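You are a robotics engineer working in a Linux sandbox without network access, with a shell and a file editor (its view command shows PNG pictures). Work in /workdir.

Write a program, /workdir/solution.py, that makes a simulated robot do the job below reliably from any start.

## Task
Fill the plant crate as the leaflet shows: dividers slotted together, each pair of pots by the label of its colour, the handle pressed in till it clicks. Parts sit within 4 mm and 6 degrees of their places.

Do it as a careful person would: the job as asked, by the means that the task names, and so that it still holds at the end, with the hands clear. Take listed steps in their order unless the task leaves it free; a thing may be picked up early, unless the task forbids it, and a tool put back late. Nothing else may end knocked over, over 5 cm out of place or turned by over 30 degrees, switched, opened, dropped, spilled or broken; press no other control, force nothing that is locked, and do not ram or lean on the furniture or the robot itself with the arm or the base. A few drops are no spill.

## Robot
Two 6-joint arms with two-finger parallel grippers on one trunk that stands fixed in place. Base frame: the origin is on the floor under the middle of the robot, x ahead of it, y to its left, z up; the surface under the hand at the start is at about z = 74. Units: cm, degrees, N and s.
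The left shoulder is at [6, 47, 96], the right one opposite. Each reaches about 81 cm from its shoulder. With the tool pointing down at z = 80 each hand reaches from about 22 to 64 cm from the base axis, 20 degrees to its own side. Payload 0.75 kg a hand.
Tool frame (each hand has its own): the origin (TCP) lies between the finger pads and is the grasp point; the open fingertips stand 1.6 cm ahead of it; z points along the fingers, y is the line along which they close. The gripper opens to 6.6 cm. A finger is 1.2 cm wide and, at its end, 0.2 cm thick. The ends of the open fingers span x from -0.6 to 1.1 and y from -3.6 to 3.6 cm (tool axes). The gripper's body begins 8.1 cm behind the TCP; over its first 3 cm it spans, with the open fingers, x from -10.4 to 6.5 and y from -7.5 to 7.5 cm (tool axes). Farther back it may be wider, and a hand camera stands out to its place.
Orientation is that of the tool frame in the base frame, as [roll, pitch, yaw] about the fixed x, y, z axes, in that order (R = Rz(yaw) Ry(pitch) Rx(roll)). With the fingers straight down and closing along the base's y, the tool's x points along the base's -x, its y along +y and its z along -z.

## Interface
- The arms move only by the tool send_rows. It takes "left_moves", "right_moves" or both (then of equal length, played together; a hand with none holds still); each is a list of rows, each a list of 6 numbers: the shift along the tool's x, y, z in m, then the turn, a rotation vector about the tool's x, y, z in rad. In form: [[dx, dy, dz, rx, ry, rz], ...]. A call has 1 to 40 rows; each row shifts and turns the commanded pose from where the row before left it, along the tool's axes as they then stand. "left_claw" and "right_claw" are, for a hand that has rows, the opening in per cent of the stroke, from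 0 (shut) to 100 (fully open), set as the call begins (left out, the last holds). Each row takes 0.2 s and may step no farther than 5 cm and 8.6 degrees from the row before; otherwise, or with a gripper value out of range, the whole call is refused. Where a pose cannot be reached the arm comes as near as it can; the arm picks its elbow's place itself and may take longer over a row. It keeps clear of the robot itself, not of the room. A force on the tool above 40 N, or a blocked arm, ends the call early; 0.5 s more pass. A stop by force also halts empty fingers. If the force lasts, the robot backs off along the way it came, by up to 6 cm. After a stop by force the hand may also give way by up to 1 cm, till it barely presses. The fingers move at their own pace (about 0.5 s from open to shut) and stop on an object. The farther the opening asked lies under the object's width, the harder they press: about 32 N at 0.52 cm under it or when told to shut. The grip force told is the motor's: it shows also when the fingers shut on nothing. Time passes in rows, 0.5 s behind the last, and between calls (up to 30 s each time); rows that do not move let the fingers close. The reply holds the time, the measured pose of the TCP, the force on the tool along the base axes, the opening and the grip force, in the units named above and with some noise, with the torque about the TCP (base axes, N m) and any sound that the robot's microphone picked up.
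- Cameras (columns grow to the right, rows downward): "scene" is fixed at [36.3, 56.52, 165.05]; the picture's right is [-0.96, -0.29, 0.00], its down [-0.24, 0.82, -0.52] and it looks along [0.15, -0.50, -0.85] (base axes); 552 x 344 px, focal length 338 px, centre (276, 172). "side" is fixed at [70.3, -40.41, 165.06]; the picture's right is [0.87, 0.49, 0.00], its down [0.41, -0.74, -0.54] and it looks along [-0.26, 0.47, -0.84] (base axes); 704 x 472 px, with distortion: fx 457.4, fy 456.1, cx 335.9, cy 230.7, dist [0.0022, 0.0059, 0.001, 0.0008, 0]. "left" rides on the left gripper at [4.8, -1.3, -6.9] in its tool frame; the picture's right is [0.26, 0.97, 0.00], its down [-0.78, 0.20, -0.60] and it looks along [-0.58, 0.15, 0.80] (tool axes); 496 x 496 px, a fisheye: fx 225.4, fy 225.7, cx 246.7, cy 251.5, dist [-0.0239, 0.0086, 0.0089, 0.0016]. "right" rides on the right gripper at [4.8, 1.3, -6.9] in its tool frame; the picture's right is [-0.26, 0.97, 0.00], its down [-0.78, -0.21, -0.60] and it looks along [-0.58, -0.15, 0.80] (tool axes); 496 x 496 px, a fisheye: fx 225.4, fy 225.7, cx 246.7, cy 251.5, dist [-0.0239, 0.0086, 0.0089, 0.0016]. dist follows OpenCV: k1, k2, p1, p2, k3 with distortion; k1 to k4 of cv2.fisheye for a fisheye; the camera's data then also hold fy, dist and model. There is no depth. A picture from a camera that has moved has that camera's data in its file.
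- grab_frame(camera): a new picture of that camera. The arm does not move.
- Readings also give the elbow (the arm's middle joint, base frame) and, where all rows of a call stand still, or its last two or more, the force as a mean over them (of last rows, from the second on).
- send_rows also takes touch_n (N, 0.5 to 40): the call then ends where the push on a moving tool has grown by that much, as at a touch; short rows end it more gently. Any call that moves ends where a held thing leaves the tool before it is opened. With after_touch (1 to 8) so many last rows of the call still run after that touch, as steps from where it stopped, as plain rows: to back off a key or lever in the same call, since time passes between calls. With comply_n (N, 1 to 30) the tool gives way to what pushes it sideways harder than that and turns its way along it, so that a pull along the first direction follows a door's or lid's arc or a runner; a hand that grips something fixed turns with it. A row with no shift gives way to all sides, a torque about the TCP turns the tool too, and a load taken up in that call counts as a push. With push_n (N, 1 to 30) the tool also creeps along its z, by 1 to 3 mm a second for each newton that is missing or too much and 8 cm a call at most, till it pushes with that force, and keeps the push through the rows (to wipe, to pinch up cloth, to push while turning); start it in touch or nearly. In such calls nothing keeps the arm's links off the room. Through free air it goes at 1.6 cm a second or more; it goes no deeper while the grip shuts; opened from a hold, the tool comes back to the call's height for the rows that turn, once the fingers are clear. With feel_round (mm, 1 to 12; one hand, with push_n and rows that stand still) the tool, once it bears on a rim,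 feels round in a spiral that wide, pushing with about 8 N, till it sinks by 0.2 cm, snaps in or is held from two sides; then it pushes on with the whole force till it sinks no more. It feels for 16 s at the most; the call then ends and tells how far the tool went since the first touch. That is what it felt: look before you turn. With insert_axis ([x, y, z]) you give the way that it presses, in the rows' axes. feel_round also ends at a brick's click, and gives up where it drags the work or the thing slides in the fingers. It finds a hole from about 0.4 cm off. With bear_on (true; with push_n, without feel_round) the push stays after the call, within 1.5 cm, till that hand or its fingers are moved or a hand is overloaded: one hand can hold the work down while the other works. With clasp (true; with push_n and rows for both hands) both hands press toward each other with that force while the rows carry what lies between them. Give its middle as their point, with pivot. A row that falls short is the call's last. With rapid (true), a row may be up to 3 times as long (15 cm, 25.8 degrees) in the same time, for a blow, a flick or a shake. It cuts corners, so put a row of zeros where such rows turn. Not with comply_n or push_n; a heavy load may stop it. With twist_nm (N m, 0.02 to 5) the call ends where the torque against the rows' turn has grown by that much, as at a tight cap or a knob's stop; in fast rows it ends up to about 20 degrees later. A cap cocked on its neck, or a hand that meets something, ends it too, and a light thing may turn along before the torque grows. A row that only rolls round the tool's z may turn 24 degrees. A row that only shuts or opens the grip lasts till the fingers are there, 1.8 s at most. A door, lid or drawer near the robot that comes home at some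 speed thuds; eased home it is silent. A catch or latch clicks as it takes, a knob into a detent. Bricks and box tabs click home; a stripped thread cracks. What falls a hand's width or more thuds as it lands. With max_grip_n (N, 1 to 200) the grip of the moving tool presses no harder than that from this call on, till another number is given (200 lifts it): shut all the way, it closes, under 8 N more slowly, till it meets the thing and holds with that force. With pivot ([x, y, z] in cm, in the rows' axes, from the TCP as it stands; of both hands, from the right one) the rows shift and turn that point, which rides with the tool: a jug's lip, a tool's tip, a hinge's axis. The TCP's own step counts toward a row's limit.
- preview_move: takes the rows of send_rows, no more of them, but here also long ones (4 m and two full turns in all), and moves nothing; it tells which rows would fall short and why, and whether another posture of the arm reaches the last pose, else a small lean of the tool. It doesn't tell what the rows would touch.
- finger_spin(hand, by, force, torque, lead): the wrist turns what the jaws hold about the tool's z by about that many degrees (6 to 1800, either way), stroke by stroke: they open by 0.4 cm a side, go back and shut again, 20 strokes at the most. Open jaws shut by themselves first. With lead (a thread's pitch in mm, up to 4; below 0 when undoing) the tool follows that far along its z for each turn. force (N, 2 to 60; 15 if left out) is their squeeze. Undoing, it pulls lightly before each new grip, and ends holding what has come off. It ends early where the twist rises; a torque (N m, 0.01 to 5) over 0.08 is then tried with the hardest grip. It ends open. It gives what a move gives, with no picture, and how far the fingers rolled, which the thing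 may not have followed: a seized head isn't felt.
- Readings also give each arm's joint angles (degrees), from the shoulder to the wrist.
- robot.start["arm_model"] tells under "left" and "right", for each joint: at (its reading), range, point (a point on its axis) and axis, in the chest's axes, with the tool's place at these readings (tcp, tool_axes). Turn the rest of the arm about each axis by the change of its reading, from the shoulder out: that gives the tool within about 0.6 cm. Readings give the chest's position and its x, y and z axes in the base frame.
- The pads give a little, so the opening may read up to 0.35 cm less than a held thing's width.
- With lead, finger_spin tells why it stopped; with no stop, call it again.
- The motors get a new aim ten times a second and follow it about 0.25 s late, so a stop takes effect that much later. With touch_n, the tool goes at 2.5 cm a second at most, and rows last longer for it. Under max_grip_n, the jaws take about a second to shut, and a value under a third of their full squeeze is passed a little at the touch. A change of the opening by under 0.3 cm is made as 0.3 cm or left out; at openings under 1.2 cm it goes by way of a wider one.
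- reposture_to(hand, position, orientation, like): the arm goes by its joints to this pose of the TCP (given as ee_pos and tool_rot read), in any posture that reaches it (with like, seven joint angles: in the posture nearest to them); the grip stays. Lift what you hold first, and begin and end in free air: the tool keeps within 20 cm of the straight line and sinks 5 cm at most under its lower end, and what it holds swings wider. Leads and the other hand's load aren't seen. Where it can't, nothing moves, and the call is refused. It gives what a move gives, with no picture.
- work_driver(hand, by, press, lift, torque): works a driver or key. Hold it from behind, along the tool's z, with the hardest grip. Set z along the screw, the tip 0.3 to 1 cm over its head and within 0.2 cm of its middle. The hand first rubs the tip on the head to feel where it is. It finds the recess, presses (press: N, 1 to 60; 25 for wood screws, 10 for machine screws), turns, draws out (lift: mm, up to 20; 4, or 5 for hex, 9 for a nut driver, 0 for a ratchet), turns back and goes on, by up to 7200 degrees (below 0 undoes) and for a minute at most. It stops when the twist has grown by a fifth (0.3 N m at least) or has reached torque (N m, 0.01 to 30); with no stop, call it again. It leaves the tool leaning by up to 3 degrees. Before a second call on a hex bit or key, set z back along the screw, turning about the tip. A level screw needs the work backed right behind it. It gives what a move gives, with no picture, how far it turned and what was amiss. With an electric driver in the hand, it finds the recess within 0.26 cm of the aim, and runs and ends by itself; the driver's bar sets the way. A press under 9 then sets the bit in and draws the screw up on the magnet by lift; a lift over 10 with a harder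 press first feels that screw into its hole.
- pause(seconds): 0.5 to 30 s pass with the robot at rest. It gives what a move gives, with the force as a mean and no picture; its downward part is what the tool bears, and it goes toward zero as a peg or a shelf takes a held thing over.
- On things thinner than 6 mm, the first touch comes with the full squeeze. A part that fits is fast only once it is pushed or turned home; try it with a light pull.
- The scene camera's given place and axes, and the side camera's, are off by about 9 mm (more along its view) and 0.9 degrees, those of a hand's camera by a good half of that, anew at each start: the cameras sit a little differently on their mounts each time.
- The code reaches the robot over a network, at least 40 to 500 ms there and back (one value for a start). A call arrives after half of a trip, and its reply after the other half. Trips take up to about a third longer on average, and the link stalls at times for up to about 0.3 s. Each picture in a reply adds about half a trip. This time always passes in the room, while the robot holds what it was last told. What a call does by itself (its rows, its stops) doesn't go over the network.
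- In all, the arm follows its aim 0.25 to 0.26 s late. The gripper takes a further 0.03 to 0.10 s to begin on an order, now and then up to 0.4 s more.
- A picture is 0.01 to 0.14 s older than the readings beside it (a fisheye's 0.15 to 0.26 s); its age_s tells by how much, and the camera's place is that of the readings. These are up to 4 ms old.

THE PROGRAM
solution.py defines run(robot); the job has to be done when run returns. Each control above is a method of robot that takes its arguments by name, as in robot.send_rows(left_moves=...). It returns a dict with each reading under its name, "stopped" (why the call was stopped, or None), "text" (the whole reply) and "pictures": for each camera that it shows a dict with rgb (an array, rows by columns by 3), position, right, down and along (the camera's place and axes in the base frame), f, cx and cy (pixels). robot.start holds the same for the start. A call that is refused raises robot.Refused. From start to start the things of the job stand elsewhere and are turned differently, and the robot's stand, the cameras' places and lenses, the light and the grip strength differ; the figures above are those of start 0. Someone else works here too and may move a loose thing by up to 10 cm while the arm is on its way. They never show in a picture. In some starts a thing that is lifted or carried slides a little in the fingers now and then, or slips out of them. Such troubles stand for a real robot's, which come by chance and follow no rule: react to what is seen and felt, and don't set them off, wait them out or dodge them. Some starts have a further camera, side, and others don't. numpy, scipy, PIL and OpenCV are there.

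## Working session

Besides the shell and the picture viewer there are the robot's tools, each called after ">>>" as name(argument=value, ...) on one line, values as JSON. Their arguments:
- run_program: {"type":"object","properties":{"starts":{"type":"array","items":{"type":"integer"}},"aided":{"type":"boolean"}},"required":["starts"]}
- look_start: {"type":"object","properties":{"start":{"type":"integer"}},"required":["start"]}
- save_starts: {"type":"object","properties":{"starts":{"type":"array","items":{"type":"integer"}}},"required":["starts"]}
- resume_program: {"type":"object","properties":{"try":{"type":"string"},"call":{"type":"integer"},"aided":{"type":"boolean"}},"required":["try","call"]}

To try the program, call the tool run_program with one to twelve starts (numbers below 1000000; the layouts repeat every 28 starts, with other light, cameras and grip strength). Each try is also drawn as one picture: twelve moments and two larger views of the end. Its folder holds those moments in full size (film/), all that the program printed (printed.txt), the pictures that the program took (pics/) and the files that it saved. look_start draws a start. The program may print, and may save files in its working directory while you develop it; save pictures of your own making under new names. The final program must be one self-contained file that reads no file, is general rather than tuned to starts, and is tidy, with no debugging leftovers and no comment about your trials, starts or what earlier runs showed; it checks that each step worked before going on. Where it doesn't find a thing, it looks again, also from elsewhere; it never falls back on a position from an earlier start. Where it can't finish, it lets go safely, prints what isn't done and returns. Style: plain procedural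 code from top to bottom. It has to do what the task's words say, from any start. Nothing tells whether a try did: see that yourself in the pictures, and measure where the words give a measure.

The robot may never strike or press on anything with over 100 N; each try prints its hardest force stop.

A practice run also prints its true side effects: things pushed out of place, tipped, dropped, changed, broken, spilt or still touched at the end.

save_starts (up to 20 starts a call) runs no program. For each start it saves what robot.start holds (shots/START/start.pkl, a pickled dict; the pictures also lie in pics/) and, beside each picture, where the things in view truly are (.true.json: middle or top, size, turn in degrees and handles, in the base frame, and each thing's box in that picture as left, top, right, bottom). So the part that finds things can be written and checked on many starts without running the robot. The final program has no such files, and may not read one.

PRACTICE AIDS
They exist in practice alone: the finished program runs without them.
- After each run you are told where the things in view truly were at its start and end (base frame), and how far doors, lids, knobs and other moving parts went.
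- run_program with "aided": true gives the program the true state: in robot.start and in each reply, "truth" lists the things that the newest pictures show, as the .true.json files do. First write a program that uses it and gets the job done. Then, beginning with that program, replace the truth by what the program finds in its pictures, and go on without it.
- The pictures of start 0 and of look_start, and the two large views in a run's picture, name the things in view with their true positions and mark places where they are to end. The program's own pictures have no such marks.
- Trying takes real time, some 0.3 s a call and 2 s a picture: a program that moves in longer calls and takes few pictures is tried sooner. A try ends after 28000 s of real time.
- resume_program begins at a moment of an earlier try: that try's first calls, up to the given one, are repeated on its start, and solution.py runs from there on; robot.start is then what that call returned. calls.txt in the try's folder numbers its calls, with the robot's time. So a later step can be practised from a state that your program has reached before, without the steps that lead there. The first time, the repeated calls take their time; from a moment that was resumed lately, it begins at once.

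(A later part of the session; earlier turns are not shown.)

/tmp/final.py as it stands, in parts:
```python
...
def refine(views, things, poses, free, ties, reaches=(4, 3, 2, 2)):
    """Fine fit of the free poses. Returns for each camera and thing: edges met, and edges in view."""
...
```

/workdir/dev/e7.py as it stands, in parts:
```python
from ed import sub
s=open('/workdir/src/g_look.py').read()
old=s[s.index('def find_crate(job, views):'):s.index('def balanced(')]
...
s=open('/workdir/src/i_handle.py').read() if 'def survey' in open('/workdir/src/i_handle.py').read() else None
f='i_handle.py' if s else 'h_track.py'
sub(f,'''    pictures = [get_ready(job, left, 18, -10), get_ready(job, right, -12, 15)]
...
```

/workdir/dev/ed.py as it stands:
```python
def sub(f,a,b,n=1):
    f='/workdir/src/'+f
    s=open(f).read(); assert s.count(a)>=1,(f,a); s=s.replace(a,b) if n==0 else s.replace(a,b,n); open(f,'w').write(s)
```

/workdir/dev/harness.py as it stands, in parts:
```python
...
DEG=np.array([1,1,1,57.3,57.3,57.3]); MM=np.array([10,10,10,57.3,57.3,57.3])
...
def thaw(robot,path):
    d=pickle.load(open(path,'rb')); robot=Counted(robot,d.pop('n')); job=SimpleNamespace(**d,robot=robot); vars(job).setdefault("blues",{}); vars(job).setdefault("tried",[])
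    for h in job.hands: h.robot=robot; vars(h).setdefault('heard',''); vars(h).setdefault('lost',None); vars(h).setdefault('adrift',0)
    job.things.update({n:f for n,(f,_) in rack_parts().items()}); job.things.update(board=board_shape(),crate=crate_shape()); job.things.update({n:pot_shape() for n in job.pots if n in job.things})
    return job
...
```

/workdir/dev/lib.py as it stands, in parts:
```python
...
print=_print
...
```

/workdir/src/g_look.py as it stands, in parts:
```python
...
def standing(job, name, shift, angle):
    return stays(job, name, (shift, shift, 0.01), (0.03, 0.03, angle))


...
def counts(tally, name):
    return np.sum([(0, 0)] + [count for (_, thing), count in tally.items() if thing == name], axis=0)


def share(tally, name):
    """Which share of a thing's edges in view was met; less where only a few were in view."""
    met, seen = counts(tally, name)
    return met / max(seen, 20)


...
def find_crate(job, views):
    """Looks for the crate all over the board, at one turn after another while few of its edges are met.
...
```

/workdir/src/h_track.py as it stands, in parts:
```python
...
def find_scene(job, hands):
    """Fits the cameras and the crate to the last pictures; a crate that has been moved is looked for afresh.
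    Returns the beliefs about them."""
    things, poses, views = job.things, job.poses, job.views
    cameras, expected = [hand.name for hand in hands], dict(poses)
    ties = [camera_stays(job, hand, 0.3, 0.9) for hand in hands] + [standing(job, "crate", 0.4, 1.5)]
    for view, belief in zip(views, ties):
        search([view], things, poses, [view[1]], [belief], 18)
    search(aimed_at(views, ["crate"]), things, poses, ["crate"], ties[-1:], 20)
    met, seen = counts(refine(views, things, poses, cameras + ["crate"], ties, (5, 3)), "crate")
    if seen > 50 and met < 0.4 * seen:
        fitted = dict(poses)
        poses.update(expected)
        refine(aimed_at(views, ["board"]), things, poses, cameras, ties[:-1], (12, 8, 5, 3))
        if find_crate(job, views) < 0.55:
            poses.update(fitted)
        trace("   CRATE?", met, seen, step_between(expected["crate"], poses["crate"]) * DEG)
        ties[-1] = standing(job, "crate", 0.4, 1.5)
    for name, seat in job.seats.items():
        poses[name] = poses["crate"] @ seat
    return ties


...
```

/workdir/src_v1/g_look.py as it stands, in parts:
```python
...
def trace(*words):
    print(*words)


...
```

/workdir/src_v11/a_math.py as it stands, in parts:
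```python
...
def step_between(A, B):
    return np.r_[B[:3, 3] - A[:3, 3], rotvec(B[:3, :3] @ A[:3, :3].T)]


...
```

>>> run_program(starts=[320,267])

```text
start 320: the program ran to its end; ended at 147 s after 82 calls; force stops 0; side effects: none; picture: runs/069_start320/film.png
truly, at the start (base frame, cm): short divider middle [39.5, 38.3, 76.8], turned -90.0 degrees; short divider middle [43.5, 38.3, 76.8], turned -90.0 degrees; long divider middle [47.5, 38.3, 76.8], turned -90.0 degrees; potted purple pup middle [53.0, -25.5, 78.3], turned -4.0 degrees; potted purple pup middle [28.1, -8.6, 78.3], turned -30.0 degrees; purple label middle [31.5, 30.8, 79.8], turned -90.0 degrees; potted green pup middle [29.1, 19.5, 78.3], turned -25.0 degrees; potted green pup middle [53.0, -16.5, 78.3], turned 113.0 degrees; green label middle [31.5, 45.8, 79.8], turned -90.0 degrees; potted yellow pup middle [44.2, -10.7, 78.3], turned 43.0 degrees; potted yellow pup middle [29.5, -27.5, 78.3], turned -102.0 degrees; yellow label middle [31.5, 38.3, 79.8], turned -90.0 degrees; crate handle middle [55.3, 38.3, 82.4], turned -90.0 degrees; crate leaflet middle [71.9, 20.6, 87.3], turned -87.0 degrees; plant crate middle [47.0, 9.8, 77.1], turned -90.0 degrees; blue potting board middle [42.5, 9.8, 76.1], turned -90.0 degrees
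truly, at the end (base frame, cm): short divider middle [39.4, -1.6, 77.1], turned 8.0 degrees; short divider middle [43.5, 38.3, 76.8], turned -90.0 degrees; long divider middle [47.5, 38.3, 76.8], turned -90.0 degrees; potted purple pup middle [53.0, -25.5, 78.3], turned -4.0 degrees; potted purple pup middle [28.1, -8.6, 78.3], turned -30.0 degrees; purple label middle [31.5, 30.8, 79.8], turned -90.0 degrees; potted green pup middle [29.1, 19.5, 78.3], turned -25.0 degrees; potted green pup middle [53.0, -16.5, 78.3], turned 113.0 degrees; green label middle [31.5, 45.8, 79.8], turned -90.0 degrees; potted yellow pup middle [44.1, -17.2, 78.3], turned 37.0 degrees; potted yellow pup middle [29.5, -27.5, 78.3], turned -102.0 degrees; yellow label middle [31.5, 38.3, 79.8], turned -90.0 degrees; crate handle middle [55.3, 38.3, 82.4], turned -90.0 degrees; plant crate middle [39.0, 1.7, 77.1], turned -82.0 degrees; blue potting board middle [42.5, 9.8, 76.1], turned -90.0 degrees; crate leaflet middle [71.9, 20.6, 87.3], turned -87.0 degrees

start 267: the program ran to its end; ended at 94 s after 62 calls; force stops 0; side effects: none; picture: runs/069_start267/film.png
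truly, at the start (base frame, cm): short divider middle [39.5, 33.3, 76.8], turned -90.0 degrees; short divider middle [43.5, 33.3, 76.8], turned -90.0 degrees; long divider middle [47.5, 33.3, 76.8], turned -90.0 degrees; potted purple pup middle [48.3, -22.6, 78.3], turned 158.0 degrees; potted purple pup middle [29.2, -15.9, 78.3], turned -162.0 degrees; purple label middle [31.5, 25.8, 79.8], turned -90.0 degrees; potted green pup middle [35.8, -37.5, 78.3], turned 48.0 degrees; potted green pup middle [49.0, -30.8, 78.3], turned -52.0 degrees; green label middle [31.5, 40.8, 79.8], turned -90.0 degrees; potted yellow pup middle [28.5, -23.6, 78.3], turned -69.0 degrees; potted yellow pup middle [51.9, -14.1, 78.3], turned -153.0 degrees; yellow label middle [31.5, 33.3, 79.8], turned -90.0 degrees; crate handle middle [55.3, 33.3, 82.4], turned -90.0 degrees; blue potting board middle [42.5, 4.8, 76.1], turned -90.0 degrees; plant crate middle [47.0, 4.8, 77.1], turned -90.0 degrees
truly, at the end (base frame, cm): short divider middle [38.0, -1.1, 77.1], turned 0.0 degrees; short divider middle [43.5, 33.3, 76.8], turned -90.0 degrees; long divider middle [47.5, 33.3, 76.8], turned -90.0 degrees; potted purple pup middle [48.3, -22.6, 78.3], turned 158.0 degrees; potted purple pup middle [29.2, -15.9, 78.3], turned -162.0 degrees; purple label middle [31.5, 25.8, 79.8], turned -90.0 degrees; potted green pup middle [35.8, -37.5, 78.3], turned 48.0 degrees; potted green pup middle [49.0, -30.8, 78.3], turned -52.0 degrees; green label middle [31.5, 40.8, 79.8], turned -90.0 degrees; potted yellow pup middle [28.5, -23.6, 78.3], turned -69.0 degrees; potted yellow pup middle [51.9, -14.1, 78.3], turned -153.0 degrees; yellow label middle [31.5, 33.3, 79.8], turned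 -90.0 degrees; crate handle middle [55.3, 33.3, 82.4], turned -90.0 degrees; plant crate middle [38.0, 2.3, 77.1], turned -89.0 degrees; blue potting board middle [42.5, 4.8, 76.1], turned -90.0 degrees; crate leaflet middle [77.9, 4.6, 87.3], turned -109.0 degrees
```

```bash
cd /workdir; for s in 320 267; do head -24 runs/069_start$s/log.txt | cut -c1-170; echo; done; python3 dev/final.py; cp solution.py dev/final_070.py; diff dev/final_064.py solution.py
```

```text
left cal 0.79
right cal 0.93
locate left 0 0.88
   crate try range(-40, 41, 5) 0.97
locate right 0 0.89
   agree {('left', 'board'): (236, 283), ('left', 'crate'): (252, 259), ('right', 'board'): (82, 111), ('right', 'crate'): (277, 298)}
forced 1 True
left cal 0.8
right cal 0.98
locate left 0 0.89
   crate try range(-40, 41, 5) 0.98
locate right 0 0.9
   agree {('left', 'board'): (241, 294), ('left', 'crate'): (179, 182), ('right', 'board'): (136, 164), ('right', 'crate'): (257, 272)}
forced 2 True
left cal 0.79
right cal 0.96
locate left 0 0.88
   crate try range(-40, 41, 5) 0.95
locate right 0 0.94
   agree {('left', 'board'): (256, 298), ('left', 'crate'): (256, 263), ('right', 'board'): (84, 95), ('right', 'crate'): (295, 310)}
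forced 3 True
  look 26 l:board 253/293 l:crate 257/264 l:long 282/304 l:handl 99/119 l:first 187/215 l:secon 187/218 l:label 104/125 l:label 70/101 l:label 7/12 r:board 86/94 r:crate 
label votes [[21.0, 0.0, 0.0], [0.0, 0.0, 18.0], [0.0, 0.0, 0.0]]
STEP 0 finding the kit checkpoint 26

left cal 0.88
right cal 0.88
locate left 0 0.82
   crate try range(-40, 41, 5) 0.71
locate right 14 0.62
   agree {('left', 'board'): (235, 295), ('left', 'crate'): (193, 268), ('right', 'board'): (94, 142), ('right', 'crate'): (183, 300)}
forced 1 True
left cal 0.88
right cal 0.87
locate left 0 0.85
   crate try range(-40, 41, 5) 0.57
   crate try [0] 0.57
   crate try [10] 0.57
   crate try [-10] 0.57
   crate try [20] 0.57
   crate try [-20] 0.1
   crate try [30] 0.1
   crate try [-30] 0.08
locate right 0 0.72
   agree {('left', 'board'): (244, 317), ('left', 'crate'): (106, 203), ('right', 'board'): (190, 220), ('right', 'crate'): (150, 252)}
forced 2 True
left cal 0.88
right cal 0.88
locate left 0 0.76

1989 lines
867,868c867,869
<     """Looks for the crate all over the board."""
<     board = job.poses["board"]
---
>     """Looks for the crate all over the board, at one turn after another while few of its edges are met.
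>     Returns the share of them that is."""
>     things, poses, board = job.things, job.poses, job.poses["board"]
870c871
<     tops = [top_view(picture, inverse(board) @ job.poses[camera], grid) for picture, camera, _ in views]
---
>     tops = [top_view(picture, inverse(board) @ poses[camera], grid) for picture, camera, _ in views]
872,877c873,883
<     job.poses["crate"] = board @ pose((0, 0, -RIM / 2)) @ find_rectangle(tops, grid, 7.5, 10.8, 2.5, range(-40, 41, 5))
<     job.things["crate"] = crate_shape()
<     views = aimed_at(views, ["crate"])
<     for reach, shift, angle in ((30, 1.5, 5), (10, 0.4, 1.5)):
<         search(views, job.things, job.poses, ["crate"], [standing(job, "crate", shift, angle)], reach)
<     return share(refine(views, job.things, job.poses, ["crate"], [standing(job, "crate", 1, 3)], (6, 4, 3, 2)), "crate")
---
>     things["crate"], views, best = crate_shape(), aimed_at(views, ["crate"]), (-1, None)
>     for yaws in (range(-40, 41, 5), [0], [10], [-10], [20], [-20], [30], [-30]):
>         poses["crate"] = board @ pose((0, 0, -RIM / 2)) @ find_rectangle(tops, grid, 7.5, 10.8, 2.5, yaws)
>         for reach, shift, angle in ((30, 1.5, 5), (10, 0.4, 1.5)):
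>             search(views, things, poses, ["crate"], [standing(job, "crate", shift, angle)], reach)
>         met = share(refine(views, things, poses, ["crate"], [standing(job, "crate", 1, 3)], (6, 4, 3, 2)), "crate")
>         best = max(best, (met, poses["crate"]), key=lambda fit: fit[0])
>         if met > 0.65:
>             break
>     poses["crate"] = best[1]
>     return best[0]
1120a1127,1133
> def views_agree(job):
>     """Whether the last pictures of both hands show the board and the crate where they are thought to be."""
>     ties = [camera_stays(job, hand, 0.3, 0.9) for hand in job.hands] + [standing(job, "crate", 0.4, 1.5)]
>     tally = refine(aimed_at(job.views, ["board", "crate"]), job.things, job.poses, [tied[1] for tied in ties], ties)
>     return len(tally) == 4 and all(met > 0.4 * seen for met, seen in tally.values())
> 
> 
1127,1133c1140,1150
<     pictures = [get_ready(job, left, 18, -10), get_ready(job, right, -12, 15)]
<     place_riders(job)
<     job.views = [(pictures[0], "left", ["board", "long divider"]), (pictures[1], "right", ["board", "crate"])]
<     locate_camera(job, left, job.views[0], 2, 3.5)
<     find_crate(job, job.views[:1])
<     locate_camera(job, right, job.views[1], 2.5, 4)
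<     settle_base(job)
---
>     for places in (((18, -10), (-12, 15)), ((24, -25), (-17, 30)), ((15, 0), (-14, 0))):
>         pictures = [get_ready(job, hand, *place) for hand, place in zip(job.hands, places)]
>         place_riders(job)
>         job.views = [(pictures[0], "left", ["board", "long divider"]), (pictures[1], "right", ["board", "crate"])]
>         locate_camera(job, left, job.views[0], 2, 3.5)
>         find_crate(job, job.views[:1])
>         locate_camera(job, right, job.views[1], 2.5, 4)
>         if views_agree(job):
>             settle_base(job)
>             return
>     raise Trouble("the two cameras don't agree on the board and the crate")
```

```bash
cd /workdir; grep -A1 "CRATE?" runs/0[4-6]*/log.txt | cut -c1-200 | head -40
```

```text
runs/042_start1/log.txt:   CRATE? 21 53 [ 0.09 -0.03  0.   -0.   -0.    0.28]
runs/042_start1/log.txt-  look 167 r:board 57/71 r:crate 21/53 r:pot 50/68
--
runs/048_start63/log.txt:   CRATE? 60 152 [-0.05  0.2  -0.   -0.   -0.   -0.27]
runs/048_start63/log.txt-  look 37 l:board 95/133 l:crate 58/150 l:first 186/209
--
runs/048_start74/log.txt:   CRATE? 38 113 [ 0.79  0.08 -0.   -0.   -0.   -2.2 ]
runs/048_start74/log.txt-  look 75 l:board 116/178 l:crate 36/113 l:secon 168/212
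--
runs/048_start78/log.txt:   CRATE? 38 126 [ 0.04 -0.01  0.   -0.   -0.   -0.13]
runs/048_start78/log.txt-  look 27 l:board 97/140 l:crate 36/126 l:first 149/204
--
runs/050_start88/log.txt:   CRATE? 53 158 [ 0.21  0.45  0.    0.    0.   -0.91]
runs/050_start88/log.txt-  look 142 r:board 29/188 r:crate 48/141 r:pot 12/63
--
runs/050_start88/log.txt:   CRATE? 44 147 [ 0.43 -0.    0.   -0.   -0.    2.27]
runs/050_start88/log.txt-  look 147 r:board 29/189 r:crate 38/130 r:pot 11/58
--
runs/050_start88/log.txt:   CRATE? 33 120 [-0.08 -0.19  0.    0.   -0.    0.03]
runs/050_start88/log.txt-  look 152 r:board 25/192 r:crate 27/138 r:pot 11/61
--
runs/059_start283/log.txt:   CRATE? 31 102 [ 0.72  0.01 -0.   -0.    0.   -2.72]
runs/059_start283/log.txt-  look 26 l:board 97/135 l:crate 29/96 l:first 181/201
```

```bash
cd /workdir/dev; cat > t_sv4.py <<'EOF'
from lib import *
import lib,random,sys
lib.trace=lambda *a,**k:0
fs=['/workdir/runs/%s/look_%03d.pkl'%a for a in(('042_start1',167),('048_start63',37),('048_start74',75),('048_start78',27),('059_start283',26))]
al=sorted(glob.glob('/workdir/runs/0[4-6]*/look_*.pkl')); random.seed(int(sys.argv[1])); fs=[f for f in fs if os.path.exists(f) and sys.argv[1]=='0']+random.sample(al,150)
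_share=share; seen=[]
def sh(t,n):
    seen.append((tuple(counts(t,n)),job.poses['crate'].copy())); return _share(t,n)
lib.share=sh; t0=time.time(); n=0
for f in fs:
    if time.time()-t0>480: break
    job=thaw(SimpleNamespace(start=None,Refused=None),f)
    if not job.views or 'crate' not in job.poses: continue
    C=job.poses['crate']; seen.clear(); m=find_crate(job,job.views); d=step_between(C,job.poses['crate'])*DEG; n+=1
    bad=[(int(c[0]),int(c[1])) for c,T in seen if np.abs(step_between(C,T)*DEG*(1,1,1,.3,.3,.3)).max()>1 and c[0]>.4*max(20,c[1])]
    if bad: print(f[14:],len(job.views),round(m,2),d,bad)
print(n,len(al))
EOF
(OMP_NUM_THREADS=1 python3 t_sv4.py 0 > o1.txt 2>&1 &  OMP_NUM_THREADS=1 python3 t_sv4.py 1 > o2.txt 2>&1; wait); cat o1.txt o2.txt | cut -c1-200 | tail -50
```

```text
042_start1/look_167.pkl 1 0.43 [ 1.07  0.71 -0.02  0.    0.01 -9.1 ] [(22, 53), (20, 47)]
047_start40/look_146.pkl 1 0.65 [ 0.37 -2.61 -0.01  0.    0.02 -0.08] [(74, 116), (74, 116), (75, 116), (75, 116), (73, 118)]
048_start67/look_262.pkl 2 0.84 [-0.    0.   -0.01  0.01  0.02 -0.01] [(130, 290)]
054_start204/look_255.pkl 1 0.43 [ 6.61  0.13  0.01 -0.02 -0.01 -0.06] [(62, 144)]
050_start38/look_220.pkl 1 0.82 [ 0.   -0.02 -0.01  0.01  0.01 -0.03] [(17, 36)]
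048_start60/look_251.pkl 1 0.41 [-1.24  0.65 -0.02  0.    0.02 11.78] [(24, 59)]
059_start290/look_282.pkl 1 0.48 [18.49 -5.87  0.   -0.05  0.03 -6.4 ] [(18, 44), (18, 44), (18, 44), (37, 77)]
048_start71/look_163.pkl 1 0.73 [-1.83  6.9  -0.   -0.    0.01 -0.6 ] [(16, 22)]
048_start74/look_282.pkl 1 0.56 [ 5.18  0.6   0.01  0.01 -0.02  1.12] [(48, 86), (29, 71), (38, 93)]
064_start303/look_020.pkl 1 0.57 [-0.09 -4.22  0.01  0.   -0.01  0.08] [(61, 140), (61, 140), (60, 140), (58, 103), (66, 152), (59, 103)]
047_start41/look_131.pkl 1 0.97 [-0.   -0.    0.    0.01  0.   -0.  ] [(79, 179), (77, 182), (77, 181)]
155 6327
048_start52/look_162.pkl 1 0.73 [-1.19 17.62  0.   -0.02  0.01 -0.79] [(16, 22)]
059_start290/look_187.pkl 1 0.61 [ 1.69 -7.22  0.    0.02  0.03  0.34] [(60, 102), (62, 102), (60, 102)]
056_start234/look_092.pkl 1 0.58 [ -6.83  28.39  -0.     0.02   0.03 -20.06] [(15, 26), (15, 26), (13, 25)]
051_start131/look_074.pkl 1 0.45 [-10.97  28.06  -0.01  -0.01  -0.     0.62] [(18, 40), (14, 34), (11, 27)]
050_start106/look_193.pkl 1 0.47 [ 0.25 -1.21  0.01  0.05  0.01  0.05] [(70, 148)]
050_start38/look_085.pkl 1 0.42 [ -7.17  30.76  -0.01  -0.     0.02 -12.6 ] [(16, 38)]
047_start48/look_022.pkl 1 0.45 [ 10.34 -25.43   0.    -0.03   0.   -23.49] [(9, 12)]
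050_start100/look_019.pkl 1 0.43 [-7.46 31.04  0.   -0.01  0.01  0.71] [(105, 247)]
063_start303/look_135.pkl 1 0.62 [ -3.84 -10.05  -0.01   0.     0.02   1.06] [(33, 57), (33, 53)]
051_start131/look_257.pkl 2 0.91 [ 0.    0.   -0.    0.04  0.01  0.  ] [(98, 232), (98, 232)]
050_start95/look_020.pkl 1 0.77 [-0.   -0.01  0.02 -0.02 -0.01 -0.01] [(39, 91)]
150 6327
```

```bash
cd /workdir/dev; cat > e8.py <<'EOF'
from ed import sub
sub('g_look.py','''        met = share(refine(views, things, poses, ["crate"], [standing(job, "crate", 1, 3)], (6, 4, 3, 2)), "crate")
        trace("   crate try", yaws, round(met, 2))
        best = max(best, (met, poses["crate"]), key=lambda fit: fit[0])
        if met > 0.65:
            break
    poses["crate"] = best[1]
    return best[0]
''','''        tally = refine(views, things, poses, ["crate"], [standing(job, "crate", 1, 3)], (6, 4, 3, 2))
        best = max(best, (share(tally, "crate", 120), poses["crate"]), key=lambda fit: fit[0])
        trace("   crate try", yaws, round(best[0], 2))
        if best[0] > 0.65:
            break
    poses["crate"] = best[1]
    return best[0] > 0.65
''')
sub('g_look.py','''    Returns the share of them that is."""
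    things, poses, board''','''    Tells whether it was clearly seen."""
    things, poses, board''')
sub('g_look.py','def share(tally, name):','def share(tally, name, few=20):')
sub('g_look.py','return met / max(seen, 20)','return met / max(seen, few)')
sub('h_track.py','if find_crate(job, views) < 0.55:','if not find_crate(job, views):')
EOF
python3 e8.py; grep -n "find_crate" ../src/*.py; python3 mock.py 065_start320 320 2>&1 | cut -c1-150 | head -9; cd ..; python3 dev/final.py; cp solution.py dev/final_070.py; python3 -m pyflakes solution.py 2>/dev/null | head; grep -n "trace\|checkpoint" solution.py | head
```

```text
../src/g_look.py:109:def find_crate(job, views):
../src/h_track.py:60:        if not find_crate(job, views):
../src/h_track.py:152:        find_crate(job, job.views[:1])
left cal 0.77
right cal 0.92
locate left 0 0.89
   crate try range(-40, 41, 5) 0.21
   crate try [0] 0.97
locate right 0 0.89
   agree {('left', 'board'): (235, 286), ('left', 'crate'): (252, 259), ('right', 'board'): (82, 109), ('right', 'crate'): (279, 298)}
  look 10 l:board 231/280 l:crate 254/261 l:long 287/306 l:handl 111/138 l:first 182/218 l:secon 195/218 l:label 35/66 l:label 33/45 r:board 77/110 r:
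label votes [[21.0, 0.0, 0.0], [0.0, 0.0, 0.0], [0.0, 0.0, 0.0]]
1989 lines
```

>>> run_program(starts=[348,341,342,345,350,353,355,358,362,365])

```text
start 348: the program ran to its end; ended at 479 s after 313 calls; force stops 0; side effects: none; picture: runs/070_start348/film.png
truly, at the start (base frame, cm): short divider middle [39.5, 38.3, 76.8], turned -90.0 degrees; short divider middle [43.5, 38.3, 76.8], turned -90.0 degrees; long divider middle [47.5, 38.3, 76.8], turned -90.0 degrees; potted purple pup middle [53.0, -25.5, 78.3], turned -4.0 degrees; potted purple pup middle [28.1, -8.6, 78.3], turned -30.0 degrees; purple label middle [31.5, 30.8, 79.8], turned -90.0 degrees; potted green pup middle [29.1, 19.5, 78.3], turned -25.0 degrees; potted green pup middle [53.0, -16.5, 78.3], turned 113.0 degrees; green label middle [31.5, 45.8, 79.8], turned -90.0 degrees; potted yellow pup middle [44.2, -10.7, 78.3], turned 43.0 degrees; potted yellow pup middle [29.5, -27.5, 78.3], turned -102.0 degrees; yellow label middle [31.5, 38.3, 79.8], turned -90.0 degrees; crate handle middle [55.3, 38.3, 82.4], turned -90.0 degrees; plant crate middle [47.0, 9.8, 77.1], turned -90.0 degrees; blue potting board middle [42.5, 9.8, 76.1], turned -90.0 degrees
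truly, at the end (base frame, cm): short divider middle [38.7, -0.6, 77.1], turned 9.0 degrees; short divider middle [37.6, 5.9, 77.1], turned 9.0 degrees; long divider middle [38.1, 2.6, 77.1], turned -81.0 degrees; potted purple pup middle [40.3, 9.7, 78.9], turned 60.0 degrees; potted purple pup middle [33.9, 8.7, 78.9], turned -31.0 degrees; purple label middle [44.0, 10.3, 80.1], turned -81.0 degrees; potted green pup middle [34.9, 2.2, 78.9], turned -31.0 degrees; potted green pup middle [41.4, 3.2, 78.9], turned 135.0 degrees; green label middle [45.1, 3.9, 80.1], turned -81.0 degrees; potted yellow pup middle [36.0, -4.4, 78.9], turned 53.0 degrees; potted yellow pup middle [42.5, -3.3, 78.9], turned -92.0 degrees; yellow label middle [46.0, -2.7, 80.1], turned -81.0 degrees; crate handle middle [38.2, 2.7, 83.6], turned -81.0 degrees; plant crate middle [38.2, 2.7, 77.1], turned -81.0 degrees; blue potting board middle [42.5, 9.8, 76.1], turned -90.0 degrees; crate leaflet middle [71.9, 20.6, 87.3], turned -87.0 degrees
The crate is filled and its handle has clicked home.

start 341: the program ran to its end; ended at 520 s after 333 calls; force stops 0; side effects: none; picture: runs/070_start341/film.png
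truly, at the start (base frame, cm): short divider middle [49.5, 28.3, 76.8], turned -90.0 degrees; short divider middle [53.5, 28.3, 76.8], turned -90.0 degrees; long divider middle [57.5, 28.3, 76.8], turned -90.0 degrees; potted purple pup middle [54.6, -27.7, 78.3], turned 51.0 degrees; potted purple pup middle [37.1, -10.7, 78.3], turned -10.0 degrees; purple label middle [41.5, 20.8, 79.8], turned -90.0 degrees; potted green pup middle [40.0, -1.2, 78.3], turned -165.0 degrees; potted green pup middle [64.6, -37.3, 78.3], turned 116.0 degrees; green label middle [41.5, 35.8, 79.8], turned -90.0 degrees; potted yellow pup middle [36.8, -31.1, 78.3], turned -7.0 degrees; potted yellow pup middle [49.5, -37.1, 78.3], turned 103.0 degrees; yellow label middle [41.5, 28.3, 79.8], turned -90.0 degrees; crate handle middle [65.3, 28.3, 82.4], turned -90.0 degrees; blue potting board middle [52.5, -0.2, 76.1], turned -90.0 degrees; plant crate middle [57.0, -0.2, 77.1], turned -90.0 degrees
truly, at the end (base frame, cm): short divider middle [43.4, -1.1, 77.1], turned 9.0 degrees; short divider middle [42.4, 5.4, 77.1], turned 9.0 degrees; long divider middle [43.0, 2.1, 77.1], turned -81.0 degrees; potted purple pup middle [45.2, 9.1, 78.9], turned 130.0 degrees; potted purple pup middle [38.6, 8.2, 78.9], turned 0.0 degrees; purple label middle [48.8, 9.8, 80.1], turned -81.0 degrees; potted green pup middle [46.1, 2.6, 78.9], turned -167.0 degrees; potted green pup middle [39.6, 1.6, 78.9], turned 162.0 degrees; green label middle [49.8, 3.2, 80.1], turned -81.0 degrees; potted yellow pup middle [47.2, -3.9, 78.9], turned 13.0 degrees; potted yellow pup middle [40.6, -4.9, 78.9], turned 141.0 degrees; yellow label middle [50.8, -3.3, 80.1], turned -81.0 degrees; crate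 handle middle [42.9, 2.1, 83.6], turned -81.0 degrees; plant crate middle [42.9, 2.1, 77.1], turned -81.0 degrees; blue potting board middle [52.5, -0.2, 76.1], turned -90.0 degrees
The crate is filled and its handle has clicked home.

start 342: the program ran to its end; ended at 700 s after 376 calls; force stops 0; side effects: none; picture: runs/070_start342/film.png
truly, at the start (base frame, cm): short divider middle [44.5, 33.3, 76.8], turned -90.0 degrees; short divider middle [48.5, 33.3, 76.8], turned -90.0 degrees; long divider middle [52.5, 33.3, 76.8], turned -90.0 degrees; potted purple pup middle [49.6, -29.3, 78.3], turned 1.0 degrees; potted purple pup middle [44.0, -37.1, 78.3], turned -140.0 degrees; purple label middle [36.5, 25.8, 79.8], turned -90.0 degrees; potted green pup middle [52.0, -15.1, 78.3], turned 25.0 degrees; potted green pup middle [60.1, -27.7, 78.3], turned 108.0 degrees; green label middle [36.5, 40.8, 79.8], turned -90.0 degrees; potted yellow pup middle [38.8, -19.9, 78.3], turned -54.0 degrees; potted yellow pup middle [31.7, -11.5, 78.3], turned 156.0 degrees; yellow label middle [36.5, 33.3, 79.8], turned -90.0 degrees; crate handle middle [60.3, 33.3, 82.4], turned -90.0 degrees; blue potting board middle [47.5, 4.8, 76.1], turned -90.0 degrees; plant crate middle [52.0, 4.8, 77.1], turned -90.0 degrees
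truly, at the end (base frame, cm): short divider middle [38.3, -0.1, 77.1], turned 4.0 degrees; short divider middle [37.8, 6.5, 77.1], turned 4.0 degrees; long divider middle [38.1, 3.1, 77.1], turned -86.0 degrees; potted purple pup middle [40.9, 10.1, 78.9], turned 10.0 degrees; potted purple pup middle [34.3, 9.5, 78.9], turned -66.0 degrees; purple label middle [44.5, 10.3, 80.1], turned -86.0 degrees; potted green pup middle [34.9, 3.0, 78.9], turned 27.0 degrees; potted green pup middle [41.3, 3.3, 78.9], turned 144.0 degrees; green label middle [45.0, 3.7, 80.1], turned -86.0 degrees; potted yellow pup middle [35.3, -3.6, 78.9], turned -37.0 degrees; potted yellow pup middle [41.8, -3.2, 78.9], turned 152.0 degrees; yellow label middle [45.5, -2.9, 80.1], turned -86.0 degrees; crate handle middle [38.1, 3.2, 83.6], turned -86.0 degrees; plant crate middle [38.1, 3.2, 77.1], turned -86.0 degrees; blue potting board middle [47.5, 4.8, 76.1], turned -90.0 degrees; crate leaflet middle [80.2, 7.2, 87.3], turned -92.0 degrees
Trying again: the pot 6 slipped out of the fingers.
Trying again: the pot 3 slipped out of the fingers.
The crate is filled and its handle has clicked home.

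start 345: the program ran to its end; ended at 523 s after 341 calls; force stops 1, the hardest at 40 N; side effects: none; picture: runs/070_start345/film.png
truly, at the start (base frame, cm): short divider middle [39.5, 23.3, 76.8], turned -90.0 degrees; short divider middle [43.5, 23.3, 76.8], turned -90.0 degrees; long divider middle [47.5, 23.3, 76.8], turned -90.0 degrees; potted purple pup middle [47.0, -43.0, 78.3], turned 73.0 degrees; potted purple pup middle [38.9, -46.8, 78.3], turned -147.0 degrees; purple label middle [31.5, 15.8, 79.8], turned -90.0 degrees; potted green pup middle [28.3, -41.4, 78.3], turned -117.0 degrees; potted green pup middle [56.2, -37.9, 78.3], turned -117.0 degrees; green label middle [31.5, 30.8, 79.8], turned -90.0 degrees; potted yellow pup middle [28.9, -32.2, 78.3], turned -80.0 degrees; potted yellow pup middle [33.7, 4.9, 78.3], turned -34.0 degrees; yellow label middle [31.5, 23.3, 79.8], turned -90.0 degrees; crate handle middle [55.3, 23.3, 82.4], turned -90.0 degrees; blue potting board middle [42.5, -5.2, 76.1], turned -90.0 degrees; plant crate middle [47.0, -5.2, 77.1], turned -90.0 degrees
truly, at the end (base frame, cm): short divider middle [36.5, -2.4, 77.1], turned -1.0 degrees; short divider middle [36.6, 4.2, 77.1], turned 0.0 degrees; long divider middle [36.5, 0.9, 77.1], turned -91.0 degrees; potted purple pup middle [39.8, 7.5, 78.9], turned 156.0 degrees; potted purple pup middle [33.4, 7.5, 78.9], turned -83.0 degrees; purple label middle [43.7, 7.4, 80.1], turned -90.0 degrees; potted green pup middle [39.8, 1.0, 78.9], turned -77.0 degrees; potted green pup middle [33.1, 1.0, 78.9], turned -67.0 degrees; green label middle [43.5, 0.8, 80.1], turned -91.0 degrees; potted yellow pup middle [33.3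, -5.6, 78.9], turned -57.0 degrees; potted yellow pup middle [39.8, -5.7, 78.9], turned -46.0 degrees; yellow label middle [43.4, -5.8, 80.1], turned -91.0 degrees; crate handle middle [36.6, 0.8, 83.6], turned -90.0 degrees; plant crate middle [36.6, 0.8, 77.1], turned -90.0 degrees; blue potting board middle [42.5, -5.2, 76.1], turned -90.0 degrees
The crate is filled and its handle has clicked home.

start 350: the program ran to its end; ended at 716 s after 362 calls; force stops 0; side effects: none; picture: runs/070_start350/film.png
truly, at the start (base frame, cm): short divider middle [44.5, 28.3, 76.8], turned -90.0 degrees; short divider middle [48.5, 28.3, 76.8], turned -90.0 degrees; long divider middle [52.5, 28.3, 76.8], turned -90.0 degrees; potted purple pup middle [50.7, -25.0, 78.3], turned -54.0 degrees; potted purple pup middle [34.6, -27.2, 78.3], turned 32.0 degrees; purple label middle [36.5, 20.8, 79.8], turned -90.0 degrees; potted green pup middle [36.0, -17.0, 78.3], turned 112.0 degrees; potted green pup middle [59.0, -30.8, 78.3], turned -20.0 degrees; green label middle [36.5, 35.8, 79.8], turned -90.0 degrees; potted yellow pup middle [41.6, -46.4, 76.2], turned 4.0 degrees; potted yellow pup middle [58.2, -39.2, 78.3], turned 51.0 degrees; yellow label middle [36.5, 28.3, 79.8], turned -90.0 degrees; crate handle middle [60.3, 28.3, 82.4], turned -90.0 degrees; blue potting board middle [47.5, -0.2, 76.1], turned -90.0 degrees; plant crate middle [52.0, -0.2, 77.1], turned -90.0 degrees
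truly, at the end (base frame, cm): short divider middle [38.3, -0.3, 77.1], turned 0.0 degrees; short divider middle [38.3, 6.3, 77.1], turned 0.0 degrees; long divider middle [38.2, 3.0, 77.1], turned -90.0 degrees; potted purple pup middle [34.8, 9.4, 78.9], turned -17.0 degrees; potted purple pup middle [41.5, 9.6, 78.9], turned 101.0 degrees; purple label middle [45.2, 9.7, 80.1], turned -90.0 degrees; potted green pup middle [34.9, 3.0, 78.9], turned 123.0 degrees; potted green pup middle [41.5, 3.1, 78.9], turned 17.0 degrees; green label middle [45.2, 3.1, 80.1], turned -90.0 degrees; potted yellow pup middle [41.5, -3.6, 78.9], turned 143.0 degrees; potted yellow pup middle [35.0, -3.5, 78.9], turned -123.0 degrees; yellow label middle [45.2, -3.5, 80.1], turned -90.0 degrees; crate handle middle [38.3, 3.0, 83.6], turned -90.0 degrees; plant crate middle [38.3, 3.0, 77.1], turned -90.0 degrees; blue potting board middle [47.5, -0.2, 76.1], turned -90.0 degrees
Trying again: the pot 5 is not where it was.
Trying again: the pot 4 slipped out of the fingers.
Trying again: the pot 4 slipped out of the fingers.
The crate is filled and its handle has clicked home.

start 353: the program ran to its end; ended at 465 s after 300 calls; force stops 0; side effects: none; picture: runs/070_start353/film.png
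truly, at the start (base frame, cm): short divider middle [44.5, 33.3, 76.8], turned -90.0 degrees; short divider middle [48.5, 33.3, 76.8], turned -90.0 degrees; long divider middle [52.5, 33.3, 76.8], turned -90.0 degrees; potted purple pup middle [56.6, -20.0, 78.3], turned 167.0 degrees; potted purple pup middle [43.7, -34.7, 78.3], turned 96.0 degrees; purple label middle [36.5, 25.8, 79.8], turned -90.0 degrees; potted green pup middle [44.1, -16.6, 78.3], turned 25.0 degrees; potted green pup middle [52.3, -30.6, 78.3], turned -104.0 degrees; green label middle [36.5, 40.8, 79.8], turned -90.0 degrees; potted yellow pup middle [32.5, -16.7, 78.3], turned -47.0 degrees; potted yellow pup middle [34.4, -31.8, 78.3], turned 101.0 degrees; yellow label middle [36.5, 33.3, 79.8], turned -90.0 degrees; crate handle middle [60.3, 33.3, 82.4], turned -90.0 degrees; blue potting board middle [47.5, 4.8, 76.1], turned -90.0 degrees; plant crate middle [52.0, 4.8, 77.1], turned -90.0 degrees
truly, at the end (base frame, cm): short divider middle [38.9, -1.0, 77.1], turned 5.0 degrees; short divider middle [38.3, 5.6, 77.1], turned 5.0 degrees; long divider middle [38.6, 2.4, 77.1], turned -85.0 degrees; potted purple pup middle [41.2, 9.2, 78.9], turned -163.0 degrees; potted purple pup middle [34.7, 8.7, 78.9], turned 171.0 degrees; purple label middle [45.0, 9.5, 80.1], turned -85.0 degrees; potted green pup middle [35.3, 2.0, 78.9], turned 46.0 degrees; potted green pup middle [41.8, 2.6, 78.9], turned -68.0 degrees; green label middle [45.5, 3.0, 80.1], turned -85.0 degrees; potted yellow pup middle [35.8, -4.7, 78.9], turned -41.0 degrees; potted yellow pup middle [42.4, -4.0, 78.9], turned 123.0 degrees; yellow label middle [46.1, -3.6, 80.1], turned -85.0 degrees;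 crate handle middle [38.6, 2.3, 83.6], turned -85.0 degrees; plant crate middle [38.6, 2.3, 77.1], turned -85.0 degrees; blue potting board middle [47.6, 4.8, 76.1], turned -90.0 degrees
The crate is filled and its handle has clicked home.

start 355: the program ran to its end; ended at 484 s after 303 calls; force stops 0; side effects: none; picture: runs/070_start355/film.png
truly, at the start (base frame, cm): short divider middle [39.5, 23.3, 76.8], turned -90.0 degrees; short divider middle [43.5, 23.3, 76.8], turned -90.0 degrees; long divider middle [47.5, 23.3, 76.8], turned -90.0 degrees; potted purple pup middle [52.9, -35.4, 78.3], turned -95.0 degrees; potted purple pup middle [29.0, -39.4, 78.3], turned -154.0 degrees; purple label middle [31.5, 15.8, 79.8], turned -90.0 degrees; potted green pup middle [30.7, -26.8, 78.3], turned 116.0 degrees; potted green pup middle [53.1, -41.8, 78.3], turned -2.0 degrees; green label middle [31.5, 30.8, 79.8], turned -90.0 degrees; potted yellow pup middle [38.3, -41.3, 78.3], turned 4.0 degrees; potted yellow pup middle [47.2, -46.6, 78.3], turned 91.0 degrees; yellow label middle [31.5, 23.3, 79.8], turned -90.0 degrees; crate handle middle [55.3, 23.3, 82.4], turned -90.0 degrees; blue potting board middle [42.5, -5.2, 76.1], turned -90.0 degrees; plant crate middle [47.0, -5.2, 77.1], turned -90.0 degrees
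truly, at the end (base frame, cm): short divider middle [37.1, -1.8, 77.1], turned -1.0 degrees; short divider middle [37.2, 4.7, 77.1], turned -1.0 degrees; long divider middle [37.1, 1.4, 77.1], turned -91.0 degrees; potted purple pup middle [40.4, 7.9, 78.9], turned -80.0 degrees; potted purple pup middle [34.0, 8.0, 78.9], turned -5.0 degrees; purple label middle [44.2, 8.0, 80.1], turned -91.0 degrees; potted green pup middle [33.9, 1.5, 78.9], turned 137.0 degrees; potted green pup middle [40.5, 1.3, 78.9], turned 47.0 degrees; green label middle [44.1, 1.3, 80.1], turned -91.0 degrees; potted yellow pup middle [33.6, -5.0, 78.9], turned 51.0 degrees; potted yellow pup middle [40.2, -5.2, 78.9], turned 142.0 degrees; yellow label middle [43.9, -5.2, 80.1], turned -91.0 degrees; crate handle middle [37.1, 1.4, 83.6], turned -91.0 degrees; plant crate middle [37.1, 1.4, 77.1], turned -91.0 degrees; blue potting board middle [42.5, -5.2, 76.1], turned -90.0 degrees; crate leaflet middle [75.5, -3.1, 87.3], turned -87.0 degrees
The crate is filled and its handle has clicked home.

start 358: the program ran to its end; ended at 491 s after 298 calls; force stops 1, the hardest at 40 N; side effects: none; picture: runs/070_start358/film.png
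truly, at the start (base frame, cm): short divider middle [49.5, 33.3, 76.8], turned -90.0 degrees; short divider middle [53.5, 33.3, 76.8], turned -90.0 degrees; long divider middle [57.5, 33.3, 76.8], turned -90.0 degrees; potted purple pup middle [65.3, -20.6, 78.3], turned -167.0 degrees; potted purple pup middle [61.3, -35.6, 78.3], turned -92.0 degrees; purple label middle [41.5, 25.8, 79.8], turned -90.0 degrees; potted green pup middle [50.4, -14.7, 78.3], turned 134.0 degrees; potted green pup middle [64.9, -28.5, 78.3], turned 49.0 degrees; green label middle [41.5, 40.8, 79.8], turned -90.0 degrees; potted yellow pup middle [42.8, -30.9, 78.3], turned -170.0 degrees; potted yellow pup middle [38.2, -22.7, 78.3], turned -28.0 degrees; yellow label middle [41.5, 33.3, 79.8], turned -90.0 degrees; crate handle middle [65.3, 33.3, 82.4], turned -90.0 degrees; blue potting board middle [52.5, 4.8, 76.1], turned -90.0 degrees; plant crate middle [57.0, 4.8, 77.1], turned -90.0 degrees
truly, at the end (base frame, cm): short divider middle [43.5, -0.3, 77.1], turned 13.0 degrees; short divider middle [42.1, 6.2, 77.1], turned 13.0 degrees; long divider middle [42.9, 2.9, 77.1], turned -77.0 degrees; potted purple pup middle [44.6, 10.1, 78.9], turned -120.0 degrees; potted purple pup middle [38.2, 8.7, 78.9], turned -44.0 degrees; purple label middle [48.1, 10.9, 80.1], turned -77.0 degrees; potted green pup middle [39.6, 2.2, 78.9], turned 154.0 degrees; potted green pup middle [46.0, 3.6, 78.9], turned 83.0 degrees; green label middle [49.6, 4.5, 80.1], turned -77.0 degrees; potted yellow pup middle [41.0, -4.2, 78.9], turned -142.0 degrees; potted yellow pup middle [47.5, -2.8, 78.9], turned -18.0 degrees; yellow label middle [51.1, -2.0, 80.1], turned -77.0 degrees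; crate handle middle [42.8, 3.0, 83.6], turned -78.0 degrees; plant crate middle [42.8, 3.0, 77.1], turned -77.0 degrees; blue potting board middle [52.5, 4.8, 76.1], turned -90.0 degrees
The crate is filled and its handle has clicked home.

start 362: the program ran to its end; ended at 640 s after 334 calls; force stops 0; side effects: none; picture: runs/070_start362/film.png
truly, at the start (base frame, cm): short divider middle [44.5, 33.3, 76.8], turned -90.0 degrees; short divider middle [48.5, 33.3, 76.8], turned -90.0 degrees; long divider middle [52.5, 33.3, 76.8], turned -90.0 degrees; potted purple pup middle [54.7, -23.3, 78.3], turned -176.0 degrees; potted purple pup middle [45.7, -41.1, 76.2], turned 178.0 degrees; purple label middle [36.5, 25.8, 79.8], turned -90.0 degrees; potted green pup middle [37.0, 1.3, 78.3], turned 110.0 degrees; potted green pup middle [53.7, -32.2, 78.3], turned -94.0 degrees; green label middle [36.5, 40.8, 79.8], turned -90.0 degrees; potted yellow pup middle [34.6, -32.2, 78.3], turned -71.0 degrees; potted yellow pup middle [34.5, -19.3, 78.3], turned -12.0 degrees; yellow label middle [36.5, 33.3, 79.8], turned -90.0 degrees; crate handle middle [60.3, 33.3, 82.4], turned -90.0 degrees; blue potting board middle [47.5, 4.8, 76.1], turned -90.0 degrees; plant crate middle [52.0, 4.8, 77.1], turned -90.0 degrees
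truly, at the end (base frame, cm): short divider middle [37.9, -0.9, 77.1], turned 0.0 degrees; short divider middle [38.0, 5.7, 77.1], turned 0.0 degrees; long divider middle [37.9, 2.4, 77.1], turned -90.0 degrees; potted purple pup middle [41.3, 9.2, 78.9], turned -113.0 degrees; potted purple pup middle [34.7, 9.2, 78.9], turned 54.0 degrees; purple label middle [44.9, 9.0, 80.1], turned -90.0 degrees; potted green pup middle [34.6, 2.4, 78.9], turned 113.0 degrees; potted green pup middle [41.2, 2.5, 78.9], turned -57.0 degrees; green label middle [44.9, 2.4, 80.1], turned -90.0 degrees; potted yellow pup middle [41.1, -4.3, 78.9], turned -48.0 degrees; potted yellow pup middle [34.5, -4.1, 78.9], turned -3.0 degrees; yellow label middle [44.9, -4.2, 80.1], turned -90.0 degrees; crate handle middle [37.9, 2.4, 83.6], turned -90.0 degrees; plant crate middle [37.9, 2.4, 77.1], turned -90.0 degrees; blue potting board middle [47.5, 4.8, 76.1], turned -90.0 degrees
Trying again: the pot 4 is not where it was.
The crate is filled and its handle has clicked home.

start 365: the program ran to its end; ended at 552 s after 288 calls; force stops 0; side effects: none; picture: runs/070_start365/film.png
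truly, at the start (base frame, cm): short divider middle [39.5, 23.3, 76.8], turned -90.0 degrees; short divider middle [43.5, 23.3, 76.8], turned -90.0 degrees; long divider middle [47.5, 23.3, 76.8], turned -90.0 degrees; potted purple pup middle [53.9, -30.8, 78.3], turned 114.0 degrees; potted purple pup middle [38.1, -38.3, 78.3], turned -124.0 degrees; purple label middle [31.5, 15.8, 79.8], turned -90.0 degrees; potted green pup middle [33.8, -31.6, 78.3], turned 90.0 degrees; potted green pup middle [46.1, -35.6, 78.3], turned -158.0 degrees; green label middle [31.5, 30.8, 79.8], turned -90.0 degrees; potted yellow pup middle [27.8, -17.0, 78.3], turned -141.0 degrees; potted yellow pup middle [27.7, -26.1, 78.3], turned -11.0 degrees; yellow label middle [31.5, 23.3, 79.8], turned -90.0 degrees; crate handle middle [55.3, 23.3, 82.4], turned -90.0 degrees; plant crate middle [47.0, -5.2, 77.1], turned -90.0 degrees; blue potting board middle [42.5, -5.2, 76.1], turned -90.0 degrees
truly, at the end (base frame, cm): short divider middle [36.1, -1.6, 77.1], turned 0.0 degrees; short divider middle [36.2, 5.0, 77.1], turned 0.0 degrees; long divider middle [36.1, 1.8, 77.1], turned -90.0 degrees; potted purple pup middle [39.5, 8.2, 78.9], turned 155.0 degrees; potted purple pup middle [32.8, 8.1, 78.9], turned -75.0 degrees; purple label middle [43.1, 8.3, 80.1], turned -90.0 degrees; potted green pup middle [39.5, 1.7, 78.9], turned 118.0 degrees; potted green pup middle [32.7, 1.6, 78.9], turned -111.0 degrees; green label middle [43.2, 1.7, 80.1], turned -90.0 degrees; potted yellow pup middle [39.4, -5.0, 78.9], turned -143.0 degrees; potted yellow pup middle [32.9, -4.9, 78.9], turned 4.0 degrees; yellow label middle [43.1, -4.9, 80.1], turned -90.0 degrees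; crate handle middle [36.2, 1.7, 83.6], turned -90.0 degrees; plant crate middle [36.2, 1.7, 77.1], turned -90.0 degrees; blue potting board middle [42.5, -5.2, 76.1], turned -90.0 degrees; crate leaflet middle [73.9, -9.9, 87.3], turned -93.0 degrees
The crate is filled and its handle has clicked home.
```

```bash
cd /workdir; cat dev/meas.py; python3 dev/meas.py <<'EOF'
348: 38.2 2.7 -81 38.7 -0.6 37.6 5.9 38.1 2.6 40.3 9.7 33.9 8.7 34.9 2.2 41.4 3.2 36.0 -4.4 42.5 -3.3 44.0 10.3 45.1 3.9 46.0 -2.7 38.2 2.7
341: 42.9 2.1 -81 43.4 -1.1 42.4 5.4 43.0 2.1 45.2 9.1 38.6 8.2 46.1 2.6 39.6 1.6 47.2 -3.9 40.6 -4.9 48.8 9.8 49.8 3.2 50.8 -3.3 42.9 2.1
342: 38.1 3.2 -86 38.3 -0.1 37.8 6.5 38.1 3.1 40.9 10.1 34.3 9.5 34.9 3.0 41.3 3.3 35.3 -3.6 41.8 -3.2 44.5 10.3 45.0 3.7 45.5 -2.9 38.1 3.2
345: 36.6 0.8 -90 36.5 -2.4 36.6 4.2 36.5 0.9 39.8 7.5 33.4 7.5 39.8 1.0 33.1 1.0 33.3 -5.6 39.8 -5.7 43.7 7.4 43.5 0.8 43.4 -5.8 36.6 0.8
350: 38.3 3.0 -90 38.3 -0.3 38.3 6.3 38.2 3.0 34.8 9.4 41.5 9.6 34.9 3.0 41.5 3.1 41.5 -3.6 35.0 -3.5 45.2 9.7 45.2 3.1 45.2 -3.5 38.3 3.0
353: 38.6 2.3 -85 38.9 -1.0 38.3 5.6 38.6 2.4 41.2 9.2 34.7 8.7 35.3 2.0 41.8 2.6 35.8 -4.7 42.4 -4.0 45.0 9.5 45.5 3.0 46.1 -3.6 38.6 2.3
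355: 37.1 1.4 -91 37.1 -1.8 37.2 4.7 37.1 1.4 40.4 7.9 34.0 8.0 33.9 1.5 40.5 1.3 33.6 -5.0 40.2 -5.2 44.2 8.0 44.1 1.3 43.9 -5.2 37.1 1.4
358: 42.8 3.0 -77 43.5 -0.3 42.1 6.2 42.9 2.9 44.6 10.1 38.2 8.7 39.6 2.2 46.0 3.6 41.0 -4.2 47.5 -2.8 48.1 10.9 49.6 4.5 51.1 -2.0 42.8 3.0
362: 37.9 2.4 -90 37.9 -0.9 38.0 5.7 37.9 2.4 41.3 9.2 34.7 9.2 34.6 2.4 41.2 2.5 41.1 -4.3 34.5 -4.1 44.9 9.0 44.9 2.4 44.9 -4.2 37.9 2.4
365: 36.2 1.7 -90 36.1 -1.6 36.2 5.0 36.1 1.8 39.5 8.2 32.8 8.1 39.5 1.7 32.7 1.6 39.4 -5.0 32.9 -4.9 43.1 8.3 43.2 1.7 43.1 -4.9 36.2 1.7
EOF
for s in 345 358; do echo == $s; grep -vE "s (send_rows|grab_frame)$" runs/070_start$s/calls.txt | head; tail -14 runs/070_start$s/calls.txt | tr '\n' ';'; echo; done; grep -h -B3 -A3 "STOP" runs/05[4-9]*/log.txt runs/06*/log.txt | cut -c1-160 | head -50
```

```text
import numpy as np,sys
# per start: crate x y yaw | 2 short, long | pots P P G G Y Y | labels P G Y | handle
def check(name,v):
    v=np.array(v.split(),float); c=v[:2]; yaw0=v[2]+90; P=v[3:].reshape(-1,2)
    fixed=np.array([(0,-3.3),(0,3.3),(0,0),(6.97,6.6),(6.97,0),(6.97,-6.6),(0,0)]); F=P[[0,1,2,9,10,11,12]]
    def loc(y,Q):
        a=np.radians(y); return (Q-c)@np.array([[np.cos(a),-np.sin(a)],[np.sin(a),np.cos(a)]])
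    yaw=min(np.linspace(yaw0-.5,yaw0+.5,21),key=lambda y:((loc(y,F)-fixed)**2).sum())
    L=loc(yaw,P[3:9]); goal=np.c_[np.sign(L[:,0])*3.3,np.repeat([6.6,0,-6.6],2)]
    ok=all(L[k,0]*L[k+1,0]<0 for k in (0,2,4))
    print(name,'pots',(10*np.linalg.norm(L-goal,axis=1)).round(1),'others max %.1f'%(10*np.linalg.norm(loc(yaw,F)-fixed,axis=1).max()),ok)
for l in sys.stdin:
    if l.strip(): check(*l.split(':'))
348 pots [1.1 0.2 0.5 0.6 0.6 0.2] others max 1.4 True
341 pots [0.9 1.  0.6 0.5 0.  0.9] others max 1.0 True
342 pots [0.7 0.4 1.  1.7 0.3 1. ] others max 1.0 True
345 pots [2.  0.8 2.5 2.6 1.8 1.4] others max 1.4 True
350 pots [2.3 0.5 1.  1.2 1.5 1.4] others max 1.3 True
353 pots [0.9 1.3 0.1 0.9 1.7 0.9] others max 1.0 True
355 pots [1.  1.3 1.2 1.2 2.  1.3] others max 1.2 True
358 pots [0.6 0.6 0.9 1.2 0.4 0.9] others max 1.4 True
362 pots [2.2 2.2 0.  1.  1.4 1.4] others max 1.0 True
365 pots [1.  2.3 0.  2.2 1.4 0.1] others max 1.4 True
== 345
328 504.9 s grab_frame;329 505.0 s grab_frame;330 507.4 s send_rows;331 508.8 s send_rows;332 510.7 s send_rows;333 512.1 s send_rows;334 513.5 s send_rows;335 514.9 s send_rows;336 515.9 s send_rows;337 518.1 s send_rows;338 518.2 s grab_frame;339 518.3 s grab_frame;340 520.7 s send_rows;341 522.7 s send_rows;
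== 358
285 472.1 s grab_frame;286 472.3 s grab_frame;287 474.9 s send_rows;288 476.3 s send_rows;289 478.2 s send_rows;290 479.7 s send_rows;291 481.2 s send_rows;292 482.9 s send_rows;293 484.0 s send_rows;294 486.3 s send_rows;295 486.4 s grab_frame;296 486.7 s grab_frame;297 489.3 s send_rows;298 491.4 s send_rows;
```

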